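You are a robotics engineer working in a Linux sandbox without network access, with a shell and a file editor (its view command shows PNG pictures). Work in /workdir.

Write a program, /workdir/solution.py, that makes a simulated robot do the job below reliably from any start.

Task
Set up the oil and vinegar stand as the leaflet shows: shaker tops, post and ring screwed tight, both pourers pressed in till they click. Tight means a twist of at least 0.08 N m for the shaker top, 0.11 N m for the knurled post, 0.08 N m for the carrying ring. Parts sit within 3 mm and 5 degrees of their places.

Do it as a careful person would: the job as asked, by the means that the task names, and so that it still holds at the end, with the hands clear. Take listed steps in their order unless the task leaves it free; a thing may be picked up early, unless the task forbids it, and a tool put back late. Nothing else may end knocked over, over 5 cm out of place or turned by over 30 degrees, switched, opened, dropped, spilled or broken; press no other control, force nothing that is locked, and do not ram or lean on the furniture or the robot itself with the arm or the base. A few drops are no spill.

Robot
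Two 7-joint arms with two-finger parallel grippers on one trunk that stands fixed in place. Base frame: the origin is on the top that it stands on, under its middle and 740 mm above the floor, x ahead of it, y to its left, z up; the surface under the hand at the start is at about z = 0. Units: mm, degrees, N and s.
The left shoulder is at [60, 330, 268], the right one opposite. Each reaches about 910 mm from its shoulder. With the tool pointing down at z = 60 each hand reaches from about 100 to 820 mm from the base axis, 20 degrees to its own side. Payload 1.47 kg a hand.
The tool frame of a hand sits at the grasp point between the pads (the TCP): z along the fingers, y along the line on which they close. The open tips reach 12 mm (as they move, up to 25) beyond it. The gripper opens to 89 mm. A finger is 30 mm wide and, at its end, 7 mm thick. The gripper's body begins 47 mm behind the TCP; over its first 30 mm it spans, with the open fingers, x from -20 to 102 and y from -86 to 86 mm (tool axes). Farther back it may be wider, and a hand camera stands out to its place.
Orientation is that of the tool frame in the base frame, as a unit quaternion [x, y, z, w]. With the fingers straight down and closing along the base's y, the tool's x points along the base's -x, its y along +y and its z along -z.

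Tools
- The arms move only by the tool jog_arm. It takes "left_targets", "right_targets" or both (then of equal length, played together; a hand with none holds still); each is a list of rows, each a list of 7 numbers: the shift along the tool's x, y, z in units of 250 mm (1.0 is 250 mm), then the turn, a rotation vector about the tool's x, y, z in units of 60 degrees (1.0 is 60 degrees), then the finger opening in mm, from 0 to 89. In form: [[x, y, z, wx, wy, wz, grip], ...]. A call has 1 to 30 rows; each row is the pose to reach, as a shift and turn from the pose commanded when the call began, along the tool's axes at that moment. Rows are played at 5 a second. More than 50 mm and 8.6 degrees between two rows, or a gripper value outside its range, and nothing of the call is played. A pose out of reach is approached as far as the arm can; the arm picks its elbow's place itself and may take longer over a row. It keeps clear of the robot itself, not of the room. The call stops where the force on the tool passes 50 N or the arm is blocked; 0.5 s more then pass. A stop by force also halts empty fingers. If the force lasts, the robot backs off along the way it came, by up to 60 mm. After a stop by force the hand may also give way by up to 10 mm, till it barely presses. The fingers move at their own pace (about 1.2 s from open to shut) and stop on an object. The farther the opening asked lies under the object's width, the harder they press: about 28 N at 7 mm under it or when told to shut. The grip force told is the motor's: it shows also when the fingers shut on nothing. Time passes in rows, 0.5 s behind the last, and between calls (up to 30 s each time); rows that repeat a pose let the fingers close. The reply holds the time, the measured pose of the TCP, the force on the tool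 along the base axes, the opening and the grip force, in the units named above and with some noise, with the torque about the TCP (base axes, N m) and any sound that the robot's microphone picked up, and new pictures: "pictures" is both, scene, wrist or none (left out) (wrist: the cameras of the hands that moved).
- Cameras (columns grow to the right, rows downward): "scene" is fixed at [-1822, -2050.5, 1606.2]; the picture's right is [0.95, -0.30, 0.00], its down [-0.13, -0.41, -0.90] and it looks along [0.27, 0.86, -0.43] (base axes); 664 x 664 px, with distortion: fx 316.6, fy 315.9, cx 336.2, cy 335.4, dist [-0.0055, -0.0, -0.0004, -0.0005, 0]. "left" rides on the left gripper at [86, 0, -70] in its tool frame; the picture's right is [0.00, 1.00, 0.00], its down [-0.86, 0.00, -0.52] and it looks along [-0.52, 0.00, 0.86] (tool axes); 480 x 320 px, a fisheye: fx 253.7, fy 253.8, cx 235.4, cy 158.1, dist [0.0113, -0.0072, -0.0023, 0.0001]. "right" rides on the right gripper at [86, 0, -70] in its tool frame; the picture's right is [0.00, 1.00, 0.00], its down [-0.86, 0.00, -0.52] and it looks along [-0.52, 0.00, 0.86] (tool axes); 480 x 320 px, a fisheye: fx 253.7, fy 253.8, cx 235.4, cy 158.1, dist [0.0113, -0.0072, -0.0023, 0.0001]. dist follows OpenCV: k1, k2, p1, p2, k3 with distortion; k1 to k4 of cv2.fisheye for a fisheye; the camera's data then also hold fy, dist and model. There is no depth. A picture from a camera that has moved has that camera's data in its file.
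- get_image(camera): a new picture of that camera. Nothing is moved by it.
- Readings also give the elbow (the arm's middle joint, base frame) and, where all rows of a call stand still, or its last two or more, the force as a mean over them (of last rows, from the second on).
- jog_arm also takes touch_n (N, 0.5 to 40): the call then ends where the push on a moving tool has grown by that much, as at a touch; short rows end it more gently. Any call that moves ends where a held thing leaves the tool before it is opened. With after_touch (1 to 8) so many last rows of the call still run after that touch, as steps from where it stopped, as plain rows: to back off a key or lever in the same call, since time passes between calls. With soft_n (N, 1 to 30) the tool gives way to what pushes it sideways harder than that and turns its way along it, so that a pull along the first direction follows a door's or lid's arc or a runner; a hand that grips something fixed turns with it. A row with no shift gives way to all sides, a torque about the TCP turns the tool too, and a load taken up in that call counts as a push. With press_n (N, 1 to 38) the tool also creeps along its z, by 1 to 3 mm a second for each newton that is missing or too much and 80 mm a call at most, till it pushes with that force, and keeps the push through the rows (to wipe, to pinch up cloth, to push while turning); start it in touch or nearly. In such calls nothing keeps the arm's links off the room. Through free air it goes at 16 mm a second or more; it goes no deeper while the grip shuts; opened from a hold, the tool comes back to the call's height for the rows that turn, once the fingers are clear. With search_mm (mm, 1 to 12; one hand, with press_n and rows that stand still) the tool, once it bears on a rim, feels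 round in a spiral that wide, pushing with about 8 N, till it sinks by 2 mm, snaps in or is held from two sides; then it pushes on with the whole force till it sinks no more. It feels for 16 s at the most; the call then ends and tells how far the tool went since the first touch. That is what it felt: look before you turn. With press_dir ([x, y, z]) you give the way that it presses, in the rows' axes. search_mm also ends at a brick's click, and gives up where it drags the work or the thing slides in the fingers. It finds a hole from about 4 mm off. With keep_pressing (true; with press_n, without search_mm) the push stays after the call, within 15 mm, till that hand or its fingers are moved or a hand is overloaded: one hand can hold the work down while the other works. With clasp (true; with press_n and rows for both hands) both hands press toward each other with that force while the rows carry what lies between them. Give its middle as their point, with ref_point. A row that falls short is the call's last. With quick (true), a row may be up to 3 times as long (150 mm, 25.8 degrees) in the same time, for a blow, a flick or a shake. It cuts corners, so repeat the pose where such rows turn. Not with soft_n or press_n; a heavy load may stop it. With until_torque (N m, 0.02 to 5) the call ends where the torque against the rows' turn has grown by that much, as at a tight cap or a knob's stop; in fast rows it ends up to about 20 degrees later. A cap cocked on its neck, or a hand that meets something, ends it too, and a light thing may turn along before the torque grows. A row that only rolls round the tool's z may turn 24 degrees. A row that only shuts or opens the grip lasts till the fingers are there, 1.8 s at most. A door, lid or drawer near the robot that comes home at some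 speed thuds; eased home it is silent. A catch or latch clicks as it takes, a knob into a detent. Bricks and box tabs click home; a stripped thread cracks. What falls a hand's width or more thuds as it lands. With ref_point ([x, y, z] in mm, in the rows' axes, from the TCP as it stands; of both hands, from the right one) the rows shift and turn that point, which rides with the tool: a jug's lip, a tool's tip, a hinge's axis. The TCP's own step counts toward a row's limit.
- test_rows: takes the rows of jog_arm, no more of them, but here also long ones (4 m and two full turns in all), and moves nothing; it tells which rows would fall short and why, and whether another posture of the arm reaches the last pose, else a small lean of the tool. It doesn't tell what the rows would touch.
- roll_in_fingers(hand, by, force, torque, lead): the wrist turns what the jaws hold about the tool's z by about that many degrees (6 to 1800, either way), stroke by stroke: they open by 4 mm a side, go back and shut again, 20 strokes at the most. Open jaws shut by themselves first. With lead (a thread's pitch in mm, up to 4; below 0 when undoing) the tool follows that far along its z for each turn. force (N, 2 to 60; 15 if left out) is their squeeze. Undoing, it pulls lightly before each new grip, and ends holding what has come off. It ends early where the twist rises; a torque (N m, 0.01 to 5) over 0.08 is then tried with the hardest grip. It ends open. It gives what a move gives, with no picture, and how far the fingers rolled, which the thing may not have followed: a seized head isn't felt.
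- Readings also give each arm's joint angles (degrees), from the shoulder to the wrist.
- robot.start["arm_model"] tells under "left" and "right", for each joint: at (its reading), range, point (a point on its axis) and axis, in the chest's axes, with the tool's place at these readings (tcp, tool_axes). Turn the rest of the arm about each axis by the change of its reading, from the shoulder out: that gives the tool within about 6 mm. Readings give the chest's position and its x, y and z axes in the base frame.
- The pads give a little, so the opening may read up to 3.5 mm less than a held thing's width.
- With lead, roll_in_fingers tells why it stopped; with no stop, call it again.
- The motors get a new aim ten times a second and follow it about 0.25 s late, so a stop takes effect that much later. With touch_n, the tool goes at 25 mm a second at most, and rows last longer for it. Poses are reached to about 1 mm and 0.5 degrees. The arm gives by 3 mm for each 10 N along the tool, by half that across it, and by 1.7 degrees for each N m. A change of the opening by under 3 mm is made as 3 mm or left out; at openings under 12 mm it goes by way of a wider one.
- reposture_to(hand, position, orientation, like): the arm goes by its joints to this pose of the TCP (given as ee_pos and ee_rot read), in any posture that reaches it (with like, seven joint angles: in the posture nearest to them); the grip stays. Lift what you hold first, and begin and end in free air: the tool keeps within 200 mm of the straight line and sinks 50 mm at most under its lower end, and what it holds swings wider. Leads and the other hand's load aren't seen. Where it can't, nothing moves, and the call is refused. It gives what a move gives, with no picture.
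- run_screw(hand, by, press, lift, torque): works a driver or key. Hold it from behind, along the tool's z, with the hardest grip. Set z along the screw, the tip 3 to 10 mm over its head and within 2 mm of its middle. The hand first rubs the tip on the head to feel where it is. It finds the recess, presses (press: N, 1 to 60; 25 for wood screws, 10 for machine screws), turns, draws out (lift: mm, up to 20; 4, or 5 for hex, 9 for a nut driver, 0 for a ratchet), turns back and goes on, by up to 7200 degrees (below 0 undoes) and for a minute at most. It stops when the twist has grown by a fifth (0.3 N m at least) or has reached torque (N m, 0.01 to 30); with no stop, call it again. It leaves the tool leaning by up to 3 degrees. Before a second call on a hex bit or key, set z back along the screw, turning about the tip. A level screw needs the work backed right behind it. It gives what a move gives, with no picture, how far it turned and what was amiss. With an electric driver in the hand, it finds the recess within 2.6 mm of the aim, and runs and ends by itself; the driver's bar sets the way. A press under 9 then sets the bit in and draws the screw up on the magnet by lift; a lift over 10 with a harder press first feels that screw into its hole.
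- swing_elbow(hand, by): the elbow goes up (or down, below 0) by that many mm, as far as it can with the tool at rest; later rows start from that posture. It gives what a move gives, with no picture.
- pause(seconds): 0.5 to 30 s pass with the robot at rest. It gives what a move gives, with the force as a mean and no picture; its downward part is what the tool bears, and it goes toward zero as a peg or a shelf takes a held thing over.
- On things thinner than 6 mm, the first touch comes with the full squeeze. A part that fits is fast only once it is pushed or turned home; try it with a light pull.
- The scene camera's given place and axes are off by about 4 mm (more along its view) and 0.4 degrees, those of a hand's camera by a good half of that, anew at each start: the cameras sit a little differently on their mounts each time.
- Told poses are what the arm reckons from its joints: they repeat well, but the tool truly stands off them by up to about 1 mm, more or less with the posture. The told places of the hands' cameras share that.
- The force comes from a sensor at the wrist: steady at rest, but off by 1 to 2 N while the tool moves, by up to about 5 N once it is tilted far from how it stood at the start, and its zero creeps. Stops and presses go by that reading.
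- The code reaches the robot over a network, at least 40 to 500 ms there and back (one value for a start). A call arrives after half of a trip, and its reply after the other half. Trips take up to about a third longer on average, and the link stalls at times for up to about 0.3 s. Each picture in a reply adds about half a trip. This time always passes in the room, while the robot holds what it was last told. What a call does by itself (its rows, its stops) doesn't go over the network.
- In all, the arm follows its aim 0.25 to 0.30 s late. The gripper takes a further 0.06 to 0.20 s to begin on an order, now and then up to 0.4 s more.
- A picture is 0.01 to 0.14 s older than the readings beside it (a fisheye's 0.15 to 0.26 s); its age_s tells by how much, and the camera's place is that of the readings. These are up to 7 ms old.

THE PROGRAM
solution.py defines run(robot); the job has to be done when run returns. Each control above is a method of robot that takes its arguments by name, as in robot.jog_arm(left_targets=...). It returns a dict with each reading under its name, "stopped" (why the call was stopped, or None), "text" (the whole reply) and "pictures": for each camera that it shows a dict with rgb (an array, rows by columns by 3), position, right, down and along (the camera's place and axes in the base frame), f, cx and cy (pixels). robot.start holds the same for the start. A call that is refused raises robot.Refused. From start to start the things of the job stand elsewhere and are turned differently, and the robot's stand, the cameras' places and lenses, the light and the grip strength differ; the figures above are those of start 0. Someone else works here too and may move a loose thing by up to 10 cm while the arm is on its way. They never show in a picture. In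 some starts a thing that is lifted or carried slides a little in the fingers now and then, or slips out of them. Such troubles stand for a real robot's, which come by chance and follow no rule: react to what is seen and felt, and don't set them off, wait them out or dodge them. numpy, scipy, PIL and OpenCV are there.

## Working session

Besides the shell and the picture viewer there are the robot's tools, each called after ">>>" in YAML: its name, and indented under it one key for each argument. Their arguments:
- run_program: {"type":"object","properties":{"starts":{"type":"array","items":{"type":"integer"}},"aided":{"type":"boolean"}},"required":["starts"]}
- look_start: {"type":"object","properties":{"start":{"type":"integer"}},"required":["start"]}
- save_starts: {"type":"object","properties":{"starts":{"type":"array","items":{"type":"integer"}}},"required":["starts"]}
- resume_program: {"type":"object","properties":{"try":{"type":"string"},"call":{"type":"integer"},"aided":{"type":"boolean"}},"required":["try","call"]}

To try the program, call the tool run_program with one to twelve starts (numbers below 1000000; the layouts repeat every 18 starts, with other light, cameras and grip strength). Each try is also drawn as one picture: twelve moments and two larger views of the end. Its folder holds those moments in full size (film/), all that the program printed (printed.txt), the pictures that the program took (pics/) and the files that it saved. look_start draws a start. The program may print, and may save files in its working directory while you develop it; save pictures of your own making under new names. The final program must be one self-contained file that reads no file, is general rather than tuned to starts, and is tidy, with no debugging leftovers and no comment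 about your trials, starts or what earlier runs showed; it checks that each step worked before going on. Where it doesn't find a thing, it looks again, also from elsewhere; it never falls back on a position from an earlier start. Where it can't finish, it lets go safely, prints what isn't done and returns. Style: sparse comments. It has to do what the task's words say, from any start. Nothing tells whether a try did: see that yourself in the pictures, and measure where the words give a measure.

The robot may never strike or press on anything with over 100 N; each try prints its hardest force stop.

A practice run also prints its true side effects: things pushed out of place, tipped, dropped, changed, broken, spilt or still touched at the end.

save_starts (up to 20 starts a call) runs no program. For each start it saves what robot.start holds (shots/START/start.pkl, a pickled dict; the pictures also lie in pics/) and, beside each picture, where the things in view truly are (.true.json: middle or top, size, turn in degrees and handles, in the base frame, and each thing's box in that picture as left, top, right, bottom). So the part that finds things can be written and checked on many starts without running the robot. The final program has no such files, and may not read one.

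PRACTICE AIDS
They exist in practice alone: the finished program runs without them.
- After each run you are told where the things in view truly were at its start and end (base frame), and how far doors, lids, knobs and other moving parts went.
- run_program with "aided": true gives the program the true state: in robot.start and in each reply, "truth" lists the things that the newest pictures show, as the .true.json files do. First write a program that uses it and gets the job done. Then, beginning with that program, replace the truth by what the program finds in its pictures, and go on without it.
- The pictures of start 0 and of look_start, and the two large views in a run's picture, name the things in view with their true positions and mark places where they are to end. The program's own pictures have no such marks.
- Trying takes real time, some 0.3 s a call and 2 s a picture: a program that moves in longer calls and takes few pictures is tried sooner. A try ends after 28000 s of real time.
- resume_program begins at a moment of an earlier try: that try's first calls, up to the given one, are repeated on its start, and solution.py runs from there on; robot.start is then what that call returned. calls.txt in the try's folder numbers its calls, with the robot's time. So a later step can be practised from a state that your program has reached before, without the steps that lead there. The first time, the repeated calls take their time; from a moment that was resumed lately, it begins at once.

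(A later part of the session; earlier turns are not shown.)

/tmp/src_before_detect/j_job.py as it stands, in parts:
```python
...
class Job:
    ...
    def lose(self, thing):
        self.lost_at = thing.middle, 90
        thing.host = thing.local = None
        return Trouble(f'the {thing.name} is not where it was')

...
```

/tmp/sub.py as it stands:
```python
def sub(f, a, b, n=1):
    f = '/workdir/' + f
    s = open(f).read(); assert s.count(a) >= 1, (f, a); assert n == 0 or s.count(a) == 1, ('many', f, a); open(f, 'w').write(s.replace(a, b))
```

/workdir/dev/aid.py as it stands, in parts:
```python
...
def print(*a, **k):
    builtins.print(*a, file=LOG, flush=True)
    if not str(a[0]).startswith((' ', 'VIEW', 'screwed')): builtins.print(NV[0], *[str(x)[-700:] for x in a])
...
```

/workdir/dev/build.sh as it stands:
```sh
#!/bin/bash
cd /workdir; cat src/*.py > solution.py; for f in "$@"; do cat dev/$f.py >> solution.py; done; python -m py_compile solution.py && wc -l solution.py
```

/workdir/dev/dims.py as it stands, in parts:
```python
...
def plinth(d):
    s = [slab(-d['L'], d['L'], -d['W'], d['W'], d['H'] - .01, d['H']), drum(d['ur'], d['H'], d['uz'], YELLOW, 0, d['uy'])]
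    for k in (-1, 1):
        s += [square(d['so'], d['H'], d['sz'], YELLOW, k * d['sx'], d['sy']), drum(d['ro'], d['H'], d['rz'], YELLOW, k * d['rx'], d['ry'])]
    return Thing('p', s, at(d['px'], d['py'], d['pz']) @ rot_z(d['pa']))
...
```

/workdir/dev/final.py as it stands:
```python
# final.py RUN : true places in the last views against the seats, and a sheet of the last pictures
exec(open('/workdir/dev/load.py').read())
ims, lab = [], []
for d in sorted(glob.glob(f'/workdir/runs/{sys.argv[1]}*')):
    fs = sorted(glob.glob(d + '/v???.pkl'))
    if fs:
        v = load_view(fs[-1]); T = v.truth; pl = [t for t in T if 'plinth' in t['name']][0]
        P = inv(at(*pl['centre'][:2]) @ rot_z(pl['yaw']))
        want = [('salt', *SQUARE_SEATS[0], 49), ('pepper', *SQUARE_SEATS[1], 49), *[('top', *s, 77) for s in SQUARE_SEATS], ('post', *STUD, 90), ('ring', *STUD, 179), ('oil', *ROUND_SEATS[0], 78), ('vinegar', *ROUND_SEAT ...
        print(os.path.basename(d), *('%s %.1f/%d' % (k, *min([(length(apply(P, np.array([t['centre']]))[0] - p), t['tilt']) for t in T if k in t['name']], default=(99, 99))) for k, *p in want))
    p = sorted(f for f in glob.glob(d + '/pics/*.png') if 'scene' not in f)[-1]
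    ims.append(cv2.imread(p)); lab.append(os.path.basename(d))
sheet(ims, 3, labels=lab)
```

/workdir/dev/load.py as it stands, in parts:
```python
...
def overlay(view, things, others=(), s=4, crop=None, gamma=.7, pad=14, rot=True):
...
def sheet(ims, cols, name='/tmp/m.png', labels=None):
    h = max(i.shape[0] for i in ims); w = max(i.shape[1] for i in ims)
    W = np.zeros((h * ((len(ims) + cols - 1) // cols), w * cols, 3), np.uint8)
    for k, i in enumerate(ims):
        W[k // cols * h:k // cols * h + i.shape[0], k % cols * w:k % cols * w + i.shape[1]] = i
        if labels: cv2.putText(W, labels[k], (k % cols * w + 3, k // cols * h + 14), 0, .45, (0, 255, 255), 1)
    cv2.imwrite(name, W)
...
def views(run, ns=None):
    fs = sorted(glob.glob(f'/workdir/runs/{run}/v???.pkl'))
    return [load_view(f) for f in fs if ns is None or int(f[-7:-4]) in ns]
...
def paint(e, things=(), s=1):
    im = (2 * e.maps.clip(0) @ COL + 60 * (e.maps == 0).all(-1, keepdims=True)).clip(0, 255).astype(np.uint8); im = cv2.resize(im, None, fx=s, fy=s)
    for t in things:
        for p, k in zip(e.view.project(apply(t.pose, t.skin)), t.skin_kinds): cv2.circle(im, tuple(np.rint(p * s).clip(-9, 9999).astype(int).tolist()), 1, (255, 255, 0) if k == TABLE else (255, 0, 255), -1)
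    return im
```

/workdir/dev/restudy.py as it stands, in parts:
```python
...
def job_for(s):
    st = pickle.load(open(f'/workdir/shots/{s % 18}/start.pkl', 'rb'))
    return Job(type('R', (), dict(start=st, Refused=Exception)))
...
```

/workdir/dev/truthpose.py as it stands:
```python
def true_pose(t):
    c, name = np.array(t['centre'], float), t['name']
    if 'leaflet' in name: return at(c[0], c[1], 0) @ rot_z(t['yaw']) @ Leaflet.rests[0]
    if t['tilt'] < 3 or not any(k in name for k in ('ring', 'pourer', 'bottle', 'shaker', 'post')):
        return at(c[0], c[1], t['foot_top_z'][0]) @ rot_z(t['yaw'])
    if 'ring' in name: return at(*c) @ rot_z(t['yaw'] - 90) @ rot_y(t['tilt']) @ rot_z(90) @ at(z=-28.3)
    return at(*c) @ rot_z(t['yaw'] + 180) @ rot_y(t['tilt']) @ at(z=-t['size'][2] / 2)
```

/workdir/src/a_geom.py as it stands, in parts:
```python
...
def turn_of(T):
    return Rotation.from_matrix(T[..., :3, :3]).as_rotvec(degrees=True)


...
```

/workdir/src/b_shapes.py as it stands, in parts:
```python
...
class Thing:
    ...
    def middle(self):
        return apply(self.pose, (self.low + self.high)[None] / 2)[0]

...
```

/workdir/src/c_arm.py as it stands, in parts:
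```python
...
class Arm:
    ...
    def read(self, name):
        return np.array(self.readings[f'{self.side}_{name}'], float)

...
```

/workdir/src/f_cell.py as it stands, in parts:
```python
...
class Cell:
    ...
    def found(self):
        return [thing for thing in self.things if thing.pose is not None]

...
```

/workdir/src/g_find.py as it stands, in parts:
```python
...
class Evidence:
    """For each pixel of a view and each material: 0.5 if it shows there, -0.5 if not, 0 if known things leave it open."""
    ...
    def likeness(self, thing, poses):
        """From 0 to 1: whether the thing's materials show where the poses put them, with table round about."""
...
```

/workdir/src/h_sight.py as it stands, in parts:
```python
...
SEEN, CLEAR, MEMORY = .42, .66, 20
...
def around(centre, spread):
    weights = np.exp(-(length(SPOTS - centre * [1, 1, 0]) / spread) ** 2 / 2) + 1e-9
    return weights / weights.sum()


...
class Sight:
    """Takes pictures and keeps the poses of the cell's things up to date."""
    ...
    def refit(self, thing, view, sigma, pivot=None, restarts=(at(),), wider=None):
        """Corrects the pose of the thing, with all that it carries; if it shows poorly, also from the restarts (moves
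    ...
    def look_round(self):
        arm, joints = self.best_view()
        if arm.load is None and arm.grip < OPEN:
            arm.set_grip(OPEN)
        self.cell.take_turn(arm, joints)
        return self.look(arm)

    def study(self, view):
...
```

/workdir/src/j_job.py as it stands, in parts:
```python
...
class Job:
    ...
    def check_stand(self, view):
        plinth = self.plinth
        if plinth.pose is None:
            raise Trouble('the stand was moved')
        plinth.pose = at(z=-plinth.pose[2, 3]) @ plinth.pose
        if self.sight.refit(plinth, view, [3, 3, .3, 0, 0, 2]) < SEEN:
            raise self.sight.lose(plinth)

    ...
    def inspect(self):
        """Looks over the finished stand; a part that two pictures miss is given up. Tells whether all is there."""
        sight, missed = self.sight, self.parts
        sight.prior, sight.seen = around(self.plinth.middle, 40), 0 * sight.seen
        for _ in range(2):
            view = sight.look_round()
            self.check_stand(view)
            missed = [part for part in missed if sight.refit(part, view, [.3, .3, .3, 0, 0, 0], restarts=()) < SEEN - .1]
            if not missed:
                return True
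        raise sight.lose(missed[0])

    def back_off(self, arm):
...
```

View /tmp/m.png

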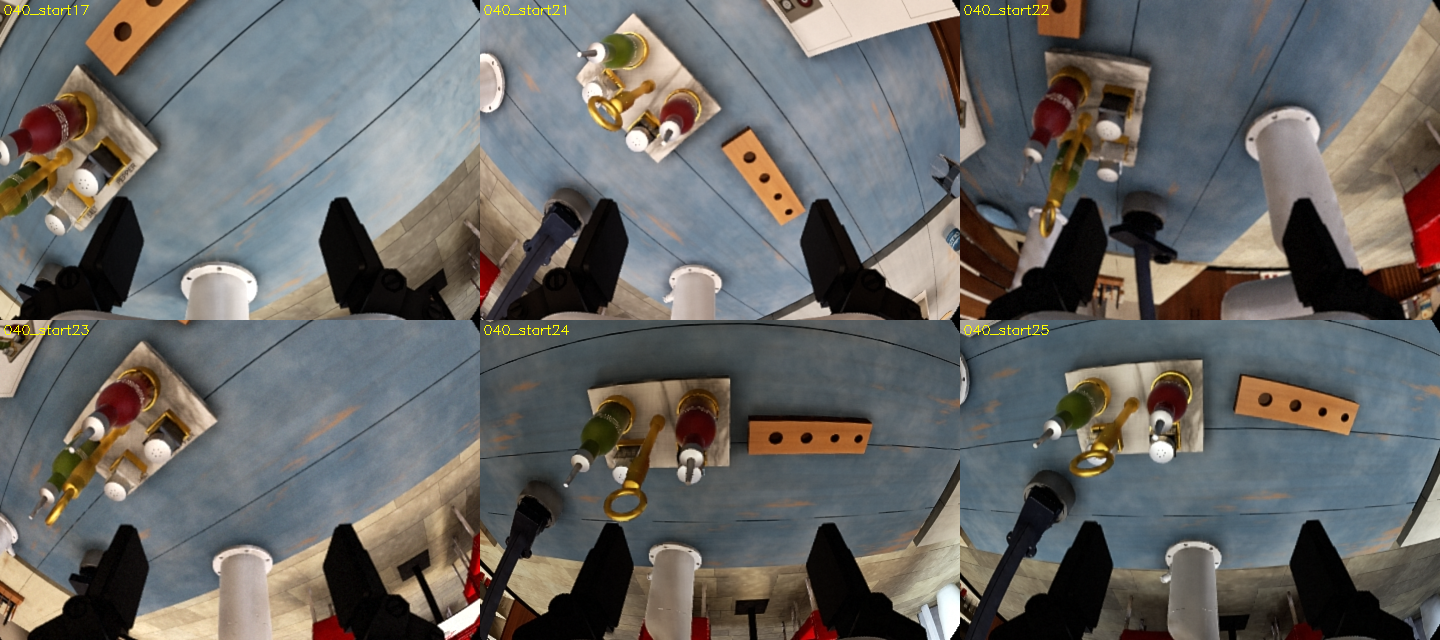

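>>> run_program:
  starts: [26,27,28,29,30,31]
  aided: true

```text
start 26: the program ran to its end; ended at 613 s after 398 calls; force stops 0; side effects: none; picture: runs/041_start26/film.png
truly, at the start (base frame, mm): salt shaker middle [199.0, 226.0, 29.0], turned 98.0 degrees; pepper shaker middle [171.0, -161.0, 29.0], turned 32.0 degrees; oil bottle middle [77.0, -105.0, 58.0], turned -68.0 degrees; vinegar bottle middle [101.0, 138.0, 58.0], turned 40.0 degrees; shaker top middle [394.0, 13.0, 9.0], turned -156.0 degrees; shaker top middle [544.0, -281.0, 9.0], turned -104.0 degrees; knurled post middle [415.0, -117.0, 75.0], turned -45.0 degrees; carrying ring middle [333.0, -223.0, 7.0], turned -67.0 degrees; pourer middle [485.0, -94.0, 11.0], turned -42.0 degrees; pourer middle [416.0, -201.0, 11.0], turned -37.0 degrees; leaflet middle [545.0, 126.0, 133.0], turned -58.0 degrees; fittings block middle [457.0, -159.0, 10.0], turned -45.0 degrees; marble plinth middle [251.0, -32.0, 20.0], turned -45.0 degrees
truly, at the end (base frame, mm): salt shaker middle [194.0, -26.0, 49.0], turned 134.0 degrees; pepper shaker middle [257.0, -88.0, 49.0], turned 46.0 degrees; oil bottle middle [231.0, 30.0, 78.0], turned 44.0 degrees; vinegar bottle middle [314.0, -51.0, 78.0], turned 112.0 degrees; shaker top middle [257.0, -88.0, 77.0], turned 17.0 degrees; shaker top middle [194.0, -26.0, 77.0], turned 157.0 degrees; knurled post middle [260.0, -23.0, 90.0], turned -65.0 degrees; carrying ring middle [260.0, -23.0, 179.0], turned -44.0 degrees; pourer middle [314.0, -51.0, 151.0], turned -43.0 degrees; pourer middle [231.0, 30.0, 151.0], turned 90.0 degrees; leaflet middle [545.0, 126.0, 133.0], turned -58.0 degrees
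16 lose shaker top in pick [393.7  13.1   8.3] truth [394.0, 13.0, 9.0] -156.0 0 err [-0.3  0.1 -0.7]
16 the shaker top is not where it was
18 refound shaker top 2 0.93 [449.1  27.7   8.3] 0.0 truth [449.0, 27.0, 9.0] -150.0 0 err [ 0.1  0.7 -0.7]
50 The stand is set up.
50 cpu 31.329827113

start 27: the program ran to its end; ended at 663 s after 437 calls; force stops 0; side effects: none; picture: runs/041_start27/film.png
truly, at the start (base frame, mm): salt shaker middle [285.0, 72.0, 29.0], turned -176.0 degrees; pepper shaker middle [263.0, -248.0, 29.0], turned -161.0 degrees; oil bottle middle [78.0, 80.0, 58.0], turned -126.0 degrees; vinegar bottle middle [439.0, -7.0, 58.0], turned 26.0 degrees; shaker top middle [185.0, -172.0, 9.0], turned -144.0 degrees; shaker top middle [481.0, -475.0, 9.0], turned 1.0 degrees; knurled post middle [509.0, -219.0, 75.0], turned -45.0 degrees; carrying ring middle [413.0, -378.0, 7.0], turned -17.0 degrees; pourer middle [673.0, -133.0, 11.0], turned -68.0 degrees; pourer middle [575.0, -449.0, 11.0], turned -42.0 degrees; fittings block middle [552.0, -262.0, 10.0], turned -45.0 degrees; marble plinth middle [357.0, -138.0, 20.0], turned -45.0 degrees; leaflet middle [532.0, 175.0, 133.0], turned -55.0 degrees
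truly, at the end (base frame, mm): salt shaker middle [300.0, -131.0, 49.0], turned 136.0 degrees; pepper shaker middle [363.0, -195.0, 49.0], turned -136.0 degrees; oil bottle middle [337.0, -75.0, 78.0], turned -95.0 degrees; vinegar bottle middle [420.0, -158.0, 78.0], turned 22.0 degrees; shaker top middle [363.0, -195.0, 77.0], turned 62.0 degrees; shaker top middle [300.0, -131.0, 77.0], turned -162.0 degrees; knurled post middle [366.0, -129.0, 90.0], turned -52.0 degrees; carrying ring middle [366.0, -129.0, 179.0], turned -44.0 degrees; pourer middle [420.0, -158.0, 151.0], turned -63.0 degrees; leaflet middle [532.0, 175.0, 133.0], turned -55.0 degrees
17 dabs pepper shaker 3
19 lose shaker top in pick [ 481.1 -475.1    8.4] truth [481.0, -475.0, 9.0] 1.0 0 err [ 0.1 -0.1 -0.6]
19 the shaker top is not where it was
21 refound shaker top 2 0.89 [ 564.3 -510.9    8.3] 0.0 truth [564.0, -511.0, 9.0] 7.0 0 err [ 0.3  0.1 -0.7]
58 The stand is set up.
58 cpu 43.947975568

start 28: the program ran to its end; ended at 916 s after 431 calls; force stops 0; side effects: none; picture: runs/041_start28/film.png
truly, at the start (base frame, mm): salt shaker middle [380.0, 238.0, 29.0], turned 57.0 degrees; pepper shaker middle [378.0, 174.0, 29.0], turned -9.0 degrees; oil bottle middle [182.0, 106.0, 58.0], turned -152.0 degrees; vinegar bottle middle [455.0, -26.0, 58.0], turned -63.0 degrees; shaker top middle [183.0, -311.0, 9.0], turned -91.0 degrees; shaker top middle [386.0, -230.0, 9.0], turned 155.0 degrees; knurled post middle [290.0, -259.0, 75.0], turned -86.0 degrees; carrying ring middle [160.0, -128.0, 7.0], turned -135.0 degrees; pourer middle [491.0, -430.0, 11.0], turned 135.0 degrees; pourer middle [438.0, -123.0, 11.0], turned -177.0 degrees; marble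 plinth middle [305.0, -50.0, 20.0], turned -90.0 degrees; leaflet middle [620.0, -136.0, 133.0], turned -93.0 degrees; fittings block middle [294.0, -319.0, 10.0], turned -86.0 degrees; water glass middle [695.0, -570.0, 45.0], turned -65.0 degrees
truly, at the end (base frame, mm): salt shaker middle [269.0, -5.0, 49.0], turned 2.0 degrees; pepper shaker middle [269.0, -95.0, 49.0], turned -91.0 degrees; oil bottle middle [335.0, 8.0, 78.0], turned -131.0 degrees; vinegar bottle middle [336.0, -108.0, 78.0], turned -178.0 degrees; shaker top middle [269.0, -95.0, 77.0], turned 121.0 degrees; shaker top middle [269.0, -5.0, 77.0], turned 38.0 degrees; knurled post middle [317.0, -50.0, 90.0], turned -65.0 degrees; carrying ring middle [317.0, -50.0, 179.0], turned -92.0 degrees; pourer middle [335.0, 8.0, 151.0], turned -46.0 degrees; pourer middle [336.0, -108.0, 151.0], turned -60.0 degrees
59 The stand is set up.
59 cpu 45.800197223000005

start 29: the program ran to its end; ended at 647 s after 404 calls; force stops 0; side effects: none; picture: runs/041_start29/film.png
truly, at the start (base frame, mm): salt shaker middle [127.0, 136.0, 29.0], turned 157.0 degrees; pepper shaker middle [72.0, 63.0, 29.0], turned -20.0 degrees; oil bottle middle [79.0, -131.0, 58.0], turned 11.0 degrees; vinegar bottle middle [159.0, 243.0, 58.0], turned 97.0 degrees; shaker top middle [523.0, -286.0, 9.0], turned 39.0 degrees; shaker top middle [282.0, -245.0, 9.0], turned -124.0 degrees; knurled post middle [403.0, -113.0, 75.0], turned -45.0 degrees; carrying ring middle [182.0, -162.0, 7.0], turned 18.0 degrees; pourer middle [393.0, -319.0, 11.0], turned -139.0 degrees; pourer middle [317.0, 66.0, 11.0], turned -91.0 degrees; leaflet middle [541.0, 104.0, 133.0], turned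 -43.0 degrees; fittings block middle [446.0, -155.0, 10.0], turned -45.0 degrees; marble plinth middle [251.0, -32.0, 20.0], turned -45.0 degrees
truly, at the end (base frame, mm): salt shaker middle [194.0, -25.0, 49.0], turned 135.0 degrees; pepper shaker middle [257.0, -89.0, 49.0], turned -44.0 degrees; oil bottle middle [232.0, 31.0, 78.0], turned 40.0 degrees; vinegar bottle middle [314.0, -51.0, 78.0], turned 103.0 degrees; shaker top middle [257.0, -89.0, 77.0], turned -84.0 degrees; shaker top middle [194.0, -25.0, 77.0], turned 94.0 degrees; knurled post middle [260.0, -23.0, 90.0], turned -22.0 degrees; carrying ring middle [260.0, -23.0, 179.0], turned -43.0 degrees; pourer middle [314.0, -51.0, 151.0], turned -21.0 degrees; pourer middle [232.0, 31.0, 151.0], turned -150.0 degrees
27 stopped in row 7 (left hand): the held thing left the tool; the commanded pose is now the measured one
27 lose carrying ring in back_off [ 181.1 -161.4   32. ] truth [182.0, -162.0, 7.0] 18.0 98 err [-0.9  0.6 25. ]
29 refound carrying ring 2 0.86 [ 180.5 -155.2    6.7] 98.0 truth [180.0, -156.0, 7.0] 16.0 98 err [ 0.5  0.8 -0.3]
51 The stand is set up.
51 cpu 33.632621750000006

start 30: the program ran to its end; ended at 735 s after 393 calls; force stops 0; side effects: none; picture: runs/041_start30/film.png
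truly, at the start (base frame, mm): salt shaker middle [267.0, -314.0, 29.0], turned -101.0 degrees; pepper shaker middle [196.0, 253.0, 29.0], turned 16.0 degrees; oil bottle middle [166.0, -34.0, 58.0], turned -40.0 degrees; vinegar bottle middle [207.0, 113.0, 58.0], turned -10.0 degrees; shaker top middle [696.0, -230.0, 9.0], turned -12.0 degrees; shaker top middle [348.0, -350.0, 9.0], turned -36.0 degrees; knurled post middle [478.0, -174.0, 75.0], turned -47.0 degrees; carrying ring middle [446.0, -424.0, 7.0], turned 39.0 degrees; pourer middle [428.0, -241.0, 11.0], turned -156.0 degrees; pourer middle [514.0, -83.0, 11.0], turned 105.0 degrees; leaflet middle [524.0, 125.0, 133.0], turned -47.0 degrees; fittings block middle [519.0, -218.0, 10.0], turned -47.0 degrees; marble plinth middle [322.0, -102.0, 20.0], turned -45.0 degrees
truly, at the end (base frame, mm): salt shaker middle [265.0, -96.0, 49.0], turned -43.0 degrees; pepper shaker middle [328.0, -160.0, 49.0], turned 44.0 degrees; oil bottle middle [302.0, -40.0, 78.0], turned -60.0 degrees; vinegar bottle middle [385.0, -122.0, 78.0], turned 57.0 degrees; shaker top middle [328.0, -160.0, 77.0], turned -100.0 degrees; shaker top middle [265.0, -96.0, 77.0], turned 78.0 degrees; knurled post middle [330.0, -94.0, 90.0], turned -49.0 degrees; carrying ring middle [330.0, -94.0, 179.0], turned -47.0 degrees; pourer middle [385.0, -122.0, 151.0], turned -30.0 degrees; pourer middle [302.0, -40.0, 151.0], turned 90.0 degrees; leaflet middle [524.0, 125.0, 133.0], turned -47.0 degrees
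6 dabs salt shaker 3
7 no free way for the right arm
9 dabs pepper shaker 2
47 The stand is set up.
47 cpu 34.049093088

start 31: the program ran to its end; ended at 757 s after 480 calls; force stops 0; side effects: none; picture: runs/041_start31/film.png
truly, at the start (base frame, mm): salt shaker middle [71.0, -115.0, 29.0], turned -7.0 degrees; pepper shaker middle [142.0, 210.0, 29.0], turned 162.0 degrees; oil bottle middle [262.0, 123.0, 58.0], turned 99.0 degrees; shaker top middle [250.0, -260.0, 9.0], turned 142.0 degrees; shaker top middle [442.0, -91.0, 9.0], turned 167.0 degrees; knurled post middle [368.0, -148.0, 75.0], turned -45.0 degrees; carrying ring middle [305.0, 17.0, 7.0], turned -70.0 degrees; pourer middle [497.0, -317.0, 11.0], turned -149.0 degrees; pourer middle [526.0, -223.0, 11.0], turned -51.0 degrees; leaflet middle [459.0, 169.0, 133.0], turned -48.0 degrees; fittings block middle [410.0, -191.0, 10.0], turned -45.0 degrees; marble plinth middle [216.0, -67.0, 20.0], turned -45.0 degrees; water glass middle [859.0, -159.0, 45.0], turned -20.0 degrees
truly, at the end (base frame, mm): salt shaker middle [159.0, -61.0, 49.0], turned 45.0 degrees; pepper shaker middle [222.0, -124.0, 49.0], turned 134.0 degrees; oil bottle middle [197.0, -5.0, 78.0], turned -87.0 degrees; vinegar bottle middle [277.0, -87.0, 78.0], turned 140.0 degrees; shaker top middle [159.0, -61.0, 77.0], turned -76.0 degrees; shaker top middle [222.0, -124.0, 77.0], turned -17.0 degrees; knurled post middle [224.0, -59.0, 90.0], turned -54.0 degrees; carrying ring middle [224.0, -59.0, 179.0], turned -46.0 degrees; pourer middle [277.0, -87.0, 151.0], turned -11.0 degrees; leaflet middle [459.0, 169.0, 133.0], turned -48.0 degrees
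25 lose pepper shaker in look [141.9 211.6  29. ] truth [134.0, 123.0, 29.0] 159.0 0 err [ 7.9 88.6 -0. ]
31 dabs pepper shaker 3
69 The stand is set up.
69 cpu 57.572127901
```

```bash
cd /workdir && python dev/final.py 041; for d in runs/039* runs/04*; do echo -n "$(basename $d) $(grep -m1 -E '^VIEW [0-9]+ pick' $d/log.txt | cut -d' ' -f2); "; done; echo; grep -E "^  found|^VIEW" runs/041_start31/log.txt | head -40 | cut -c1-150;  grep -E "^  found" runs/041_start28/log.txt runs/041_start27/log.txt -h | cut -c1-60
```

```text
041_start26 salt 1.0/0 pepper 1.9/0 top 1.0/0 top 1.9/0 post 0.7/0 ring 0.7/0 oil 0.4/0 vinegar 1.1/0 pourer 0.4/0 pourer 1.1/0
041_start27 salt 0.9/0 pepper 1.0/0 top 0.9/0 top 1.0/0 post 0.7/0 ring 0.7/0 oil 0.6/0 vinegar 0.6/0 pourer 0.6/0 pourer 0.6/0
041_start28 salt 0.5/0 pepper 0.5/0 top 0.5/0 top 0.5/0 post 0.0/0 ring 0.0/0 oil 0.2/0 vinegar 1.0/0 pourer 0.2/0 pourer 1.0/0
041_start29 salt 0.9/0 pepper 1.0/0 top 0.9/0 top 1.0/0 post 0.7/0 ring 0.7/0 oil 1.1/0 vinegar 1.1/0 pourer 1.1/0 pourer 1.1/0
041_start30 salt 1.0/0 pepper 0.6/0 top 1.0/0 top 0.6/0 post 0.7/0 ring 0.7/0 oil 0.4/0 vinegar 0.6/0 pourer 0.4/0 pourer 0.6/0
041_start31 salt 1.0/0 pepper 1.0/0 top 1.0/0 top 1.0/0 post 0.7/0 ring 0.7/0 oil 1.0/0 vinegar 1.4/0 pourer 1.0/0 pourer 1.4/0
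039_start16 7; 039_start17 6; 039_start18 6; 039_start19 6; 039_start20 7; 039_start8 6; 040_start17 6; 040_start21 6; 040_start22 5; 040_start23 6; 040_start24 5; 040_start25 8; 041_start26 5; 041_start27 13; 041_start28 16; 041_start29 6; 041_start30 5; 041_start31 21; 
VIEW 1 fold_arms left cpu 0
VIEW 2 fold_arms right cpu 0
  found plinth 2 0.91 [216.1 -66.3  20.1] 0.0 
  found block 2 0.92 [ 410.  -190.6   10. ] 0.0 truth [410.0, -191.0, 10.0] -45.0 0 err [0.  0.4 0. ]
  found oil bottle 2 0.74 [261.2 124.   58. ] 0.0 truth [262.0, 123.0, 58.0] 99.0 0 err [-0.8  1.  -0. ]
  found vinegar bottle 2 0.79 [-19.3 136.1  58. ] 0.0 truth [-20.0, 135.0, 58.0] 20.0 0 err [0.7 1.1 0. ]
  found salt shaker 2 0.67 [  69.9 -111.6   28.9] 0.0 truth [71.0, -115.0, 29.0] -7.0 0 err [-1.1  3.4 -0.1]
  found pepper shaker 2 0.74 [141.9 211.6  29. ] 0.0 truth [142.0, 210.0, 29.0] 162.0 0 err [-0.1  1.6 -0. ]
  found knurled post 2 0.83 [ 368.3 -147.1   74.8] 0.0 truth [368.0, -148.0, 75.0] -45.0 0 err [ 0.3  0.9 -0.2]
  found carrying ring 2 0.66 [305.7  18.    6.7] 98.0 truth [305.0, 17.0, 7.0] -70.0 98 err [ 0.7  1.  -0.3]
VIEW 3 search left cpu 3
VIEW 4 search left cpu 4
  found pourer 4 0.92 [ 526.8 -223.7   11. ] 90.0 truth [526.0, -223.0, 11.0] -51.0 90 err [ 0.8 -0.7  0. ]
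VIEW 5 search left cpu 6
VIEW 6 search left cpu 7
VIEW 7 search left cpu 8
VIEW 8 search left cpu 10
VIEW 9 search left cpu 11
VIEW 10 search left cpu 12
  found pourer 10 0.86 [ 496.3 -319.3   11. ] 90.0 truth [497.0, -317.0, 11.0] -149.0 90 err [-0.7 -2.3 -0. ]
  found shaker top 10 0.82 [ 250.3 -259.4    8.3] 0.0 truth [250.0, -260.0, 9.0] 142.0 0 err [ 0.3  0.6 -0.7]
  found shaker top 10 0.89 [441.8 -91.    8.3] 0.0 truth [442.0, -91.0, 9.0] 167.0 0 err [-0.2 -0.  -0.7]
VIEW 11 search left cpu 16
VIEW 12 search left cpu 16
VIEW 13 search left cpu 17
VIEW 14 search left cpu 18
VIEW 15 search right cpu 19
VIEW 16 search left cpu 20
VIEW 17 search right cpu 21
VIEW 18 search right cpu 22
VIEW 19 search right cpu 23
VIEW 20 search right cpu 25
  found leaflet 20 0.79 [473.9 182.4 102.5] 30.0 truth [459.0, 169.0, 133.0] -48.0 0 err [ 0.1 -0.7  0. ]
VIEW 21 pick left cpu 26
VIEW 22 pick left cpu 27
VIEW 23 bring_over left cpu 27
VIEW 24 check_seated left cpu 28
VIEW 25 pick right cpu 30
VIEW 26 search right cpu 30
VIEW 27 search right cpu 31
  found plinth 2 0.93 [306.5 -50.3  20.1] 0.0 
  found block 2 0.86 [ 295.1 -319.4   10. ] 0.0 truth [294.0
  found oil bottle 2 0.77 [182.9 105.8  58. ] 0.0 truth [182
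  found vinegar bottle 2 0.89 [457.1 -25.3  58. ] 0.0 truth 
  found pepper shaker 3 0.75 [379.2 177.3  28.9] 0.0 truth [
  found knurled post 3 0.77 [ 289.3 -258.9   74.8] 0.0 truth
  found carrying ring 3 0.73 [ 161.3 -128.4    6.7] 98.0 tru
  found leaflet 5 0.91 [ 639.5 -135.9  102.5] 30.0 truth [62
  found salt shaker 13 0.51 [382.7 242.6  29. ] 0.0 truth [3
  found pourer 13 0.67 [ 489.3 -429.8   11. ] 90.0 truth [49
  found pourer 15 0.71 [ 435.2 -121.8   11. ] 90.0 truth [43
  found shaker top 15 0.74 [ 384.8 -229.6    8.3] 0.0 truth 
  found shaker top 15 0.65 [ 182.5 -309.5    8.4] 0.0 truth 
  found plinth 2 0.81 [ 356.8 -138.7   20.1] 0.0 truth [357.
  found vinegar bottle 2 0.66 [439.   -8.3  58. ] 0.0 truth 
  found oil bottle 3 0.78 [78.9 78.3 58. ] 0.0 truth [78.0, 
  found salt shaker 3 0.71 [284.9  71.3  28.9] 0.0 truth [28
  found leaflet 5 0.88 [546.2 185.  102.5] 30.0 truth [532.0
  found block 6 0.89 [ 552.5 -260.7   10. ] 0.0 truth [552.0
  found knurled post 6 0.93 [ 510.1 -219.1   74.7] 0.0 truth
  found carrying ring 6 0.81 [ 414.  -377.2    6.7] 98.0 tru
  found pourer 6 0.76 [ 674.2 -134.7   11. ] 90.0 truth [673
  found pourer 8 0.81 [ 575.9 -451.4   11. ] 90.0 truth [575
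  found shaker top 8 0.91 [ 481.5 -475.1    8.4] 0.0 truth [
  found shaker top 8 0.83 [ 185.9 -172.6    8.3] 0.0 truth [
  found pepper shaker 12 0.74 [ 263.2 -248.3   28.9] 0.0 tru
```

```bash
cd /workdir && export OMP_NUM_THREADS=1; cat > dev/first.py <<'E'
# first.py RUN LAST KEY : replay the first search, print the verifies of one thing
exec(open('/workdir/dev/restudy.py').read().split("if __name__")[0])
run, last, key = sys.argv[1], int(sys.argv[2]), sys.argv[3]
job = job_for(int(run.split('start')[-1])); cell, sight = job.cell, job.sight
_fit = fit
def fit(thing, vs, *a, **k):
    u = _fit(thing, vs, *a, **k)
    if key in thing.name: print('  fit', len(sight.evidence), len(vs), round(u, 2), thing.middle.round(), turn_of(thing.pose).round())
    return u
_j = Sight.judge
def judge(self, thing, poses, lean):
    if key in thing.name:
        for p in poses: print(' cand', p[:3, 3].round(), turn_of(p).round(), np.array([e.likeness(thing, p[None])[0] for e in self.evidence]))
    r = _j(self, thing, poses, lean)
    if key in thing.name: print(' ->', r[0])
    return r
Sight.judge = judge
vs = views(run, range(1, last + 1))
for v in vs:
    v.evidence = Evidence(v, cell.found()); sight.study(v)
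sheet([overlay(v, [], s=1, rot=False) for v in vs[-6:]] + [paint(v.evidence) for v in vs[-3:]], 3)
E
python dev/first.py 041_start31 12 leaflet | cut -c1-150 | tail -45
```

```text
 cand [384. 105.   0.] [-28.  12. -47.] [0.54 0.32 0.68 0.52]
 cand [336.  85.   0.] [-26.  16. -62.] [0.58 0.41 0.46 0.48]
 cand [543. -48.   0.] [-28.  10. -38.] [0.33 0.36 0.52 0.52]
 cand [623. -30.   0.] [ -9. -40. 151.] [0.11 0.36 0.44 0.41]
  fit 4 4 0.62 [474. 184. 102.] [-28.  12. -47.]
  fit 4 4 0.23 [440. 130. 102.] [-26.  16. -61.]
  fit 4 4 0.28 [620.  44. 102.] [-28.  10. -39.]
  fit 4 3 0.32 [ 575. -132.  102.] [ -9. -40. 151.]
 -> 0
 cand [389. 101.   0.] [-28.  12. -46.] [0.5  0.32 0.6  0.53 0.69]
 cand [387. 108.  -0.] [-28.  12. -46.] [0.43 0.33 0.65 0.52 0.71]
 cand [544. -46.   0.] [-28.  10. -38.] [0.33 0.36 0.52 0.52 0.53]
 cand [546. -44.   0.] [-28.  10. -37.] [0.33 0.36 0.52 0.52 0.51]
  fit 5 5 0.62 [473. 183. 102.] [-28.  12. -47.]
  fit 5 5 0.63 [473. 183. 102.] [-28.  12. -47.]
  fit 5 5 0.26 [622.  52. 102.] [-28.  10. -39.]
  fit 5 5 0.27 [624.  54. 102.] [-28.  10. -38.]
 -> 0
 cand [384. 106.   0.] [-28.  12. -47.] [0.51 0.33 0.65 0.52 0.72 0.67]
 cand [388. 102.   0.] [-28.  12. -47.] [0.49 0.32 0.62 0.53 0.73 0.68]
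 cand [567. -98.   0.] [-28.  12. -47.] [0.22 0.26 0.47 0.44 0.45 0.49]
 cand [633.  22.  -0.] [ -4. -43. 164.] [0.12 0.34 0.38 0.35 0.29 0.41]
  fit 6 5 0.68 [474. 183. 102.] [-28.  12. -47.]
  fit 6 5 0.58 [475. 182. 102.] [-28.  12. -47.]
  fit 6 5 0.4 [649. -13. 102.] [-28.  12. -47.]
  fit 6 5 0.33 [618. -91. 102.] [ -4. -43. 165.]
 -> 0
 cand [384. 106.   0.] [-28.  12. -47.] [0.55 0.32 0.68 0.52 0.7  0.68 0.53]
 cand [386. 113.   0.] [-28.  13. -48.] [0.36 0.32 0.71 0.56 0.71 0.7  0.55]
 cand [542. -49.   0.] [-28.  10. -38.] [0.33 0.36 0.52 0.52 0.54 0.48 0.55]
 cand [222. 183.   0.] [-29.   8. -31.] [0.3  0.35 0.45 0.4  0.37 0.43 0.37]
  fit 7 5 0.62 [475. 182. 102.] [-28.  12. -47.]
  fit 7 5 0.65 [475. 182. 102.] [-28.  12. -47.]
  fit 7 5 0.28 [620.  42. 102.] [-28.  10. -39.]
  fit 7 5 0.29 [286. 283. 102.] [-29.   8. -31.]
 -> 0
 cand [386. 111.  -0.] [-28.  13. -49.] [0.3  0.32 0.69 0.55 0.74 0.71 0.55 0.47]
 cand [383. 116.   0.] [-28.  13. -49.] [0.37 0.31 0.66 0.54 0.69 0.69 0.5  0.47]
 cand [243. 179.   0.] [-29.   8. -31.] [0.28 0.41 0.47 0.37 0.4  0.46 0.39 0.14]
 cand [220. 308.   0.] [-28.  13. -48.] [0.25 0.27 0.43 0.26 0.55 0.37 0.33 0.38]
  fit 8 5 0.73 [474. 183. 102.] [-28.  12. -47.]
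  fit 8 5 0.75 [475. 182. 102.] [-28.  12. -47.]
  fit 8 5 0.3 [309. 274. 102.] [-29.   8. -31.]
  fit 8 5 0.42 [309. 371. 102.] [-28.  13. -48.]
 -> 0.7468706536856745
```

View /tmp/m.png

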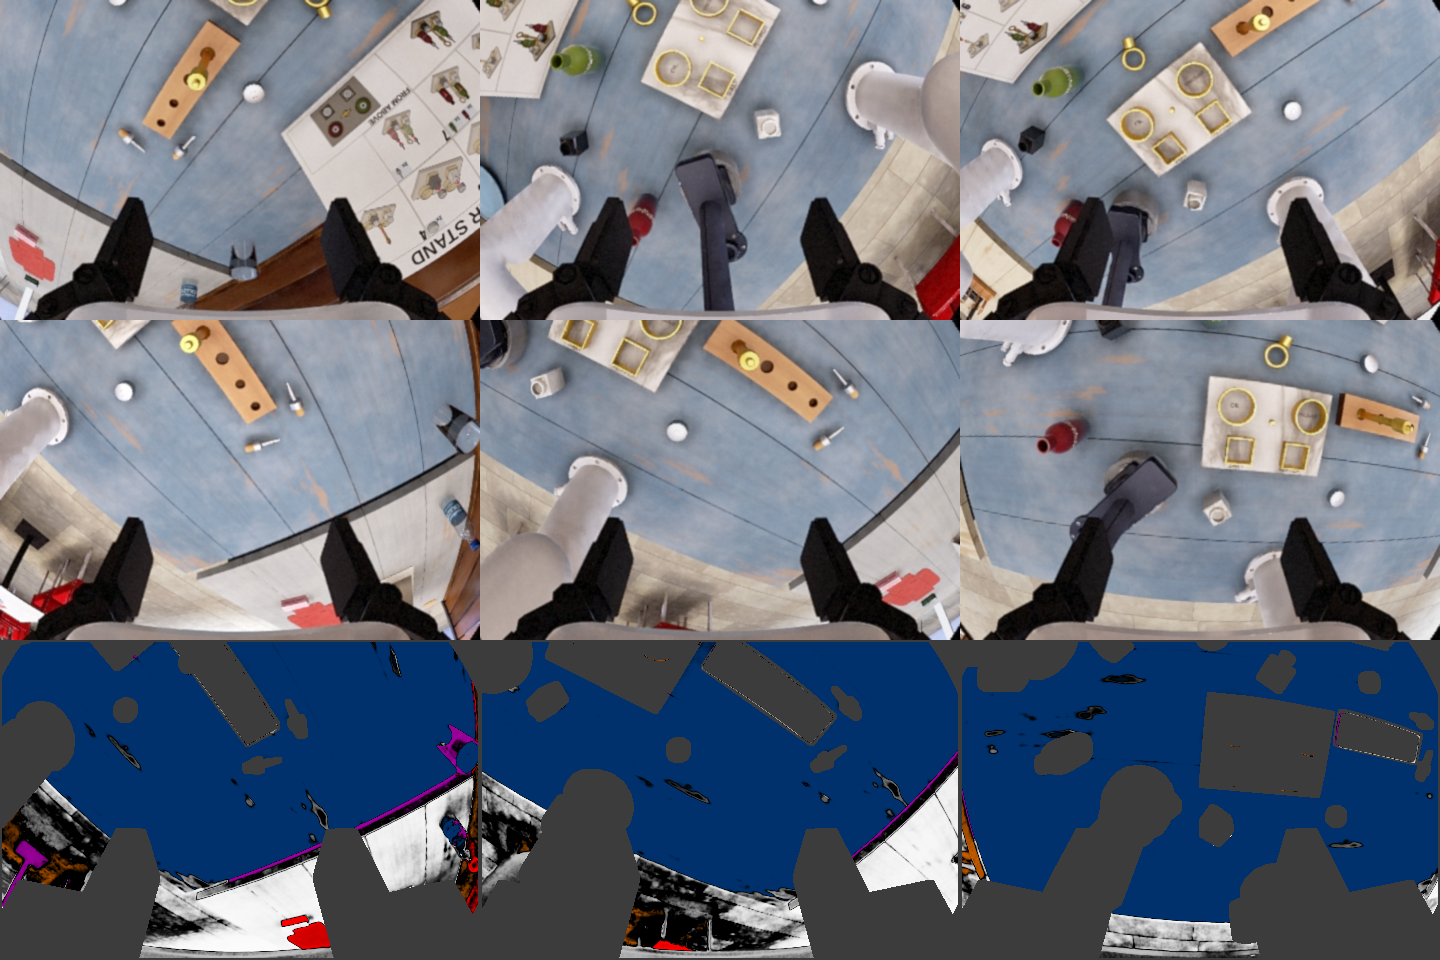

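```bash
cd /workdir && cat > /tmp/e.py <<'E'
exec(open('/tmp/sub.py').read())
sub('src/j_job.py', '''        sight, missed = self.sight, self.parts
        sight.prior, sight.seen = around(self.plinth.middle, 40), 0 * sight.seen
        for _ in range(2):
            view = sight.look_round()
            self.check_stand(view)
            missed = [part for part in missed if sight.refit(part, view, [.3, .3, .3, 0, 0, 0], restarts=()) < SEEN - .1]
            if not missed:
                return True
        raise sight.lose(missed[0])
''', '''        sight, misses = self.sight, dict.fromkeys(self.parts, 0)
        sight.prior, sight.seen = around(self.plinth.middle, 90), 0 * sight.seen
        for _ in range(4):
            view = sight.look_round()
            self.check_stand(view)
            for part in list(misses):
                support = sight.refit(part, view, [.3, .3, .3, 0, 0, 0], restarts=())
                misses[part] += support < SEEN - .1
                if support >= SEEN - .1:
                    del misses[part]
            if not misses:
                return True
        if max(misses.values()) > 1:
            raise sight.lose(max(misses, key=misses.get))
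        return False
''')
E
python /tmp/e.py; dev/build.sh aid
```

```text
1773 solution.py
```

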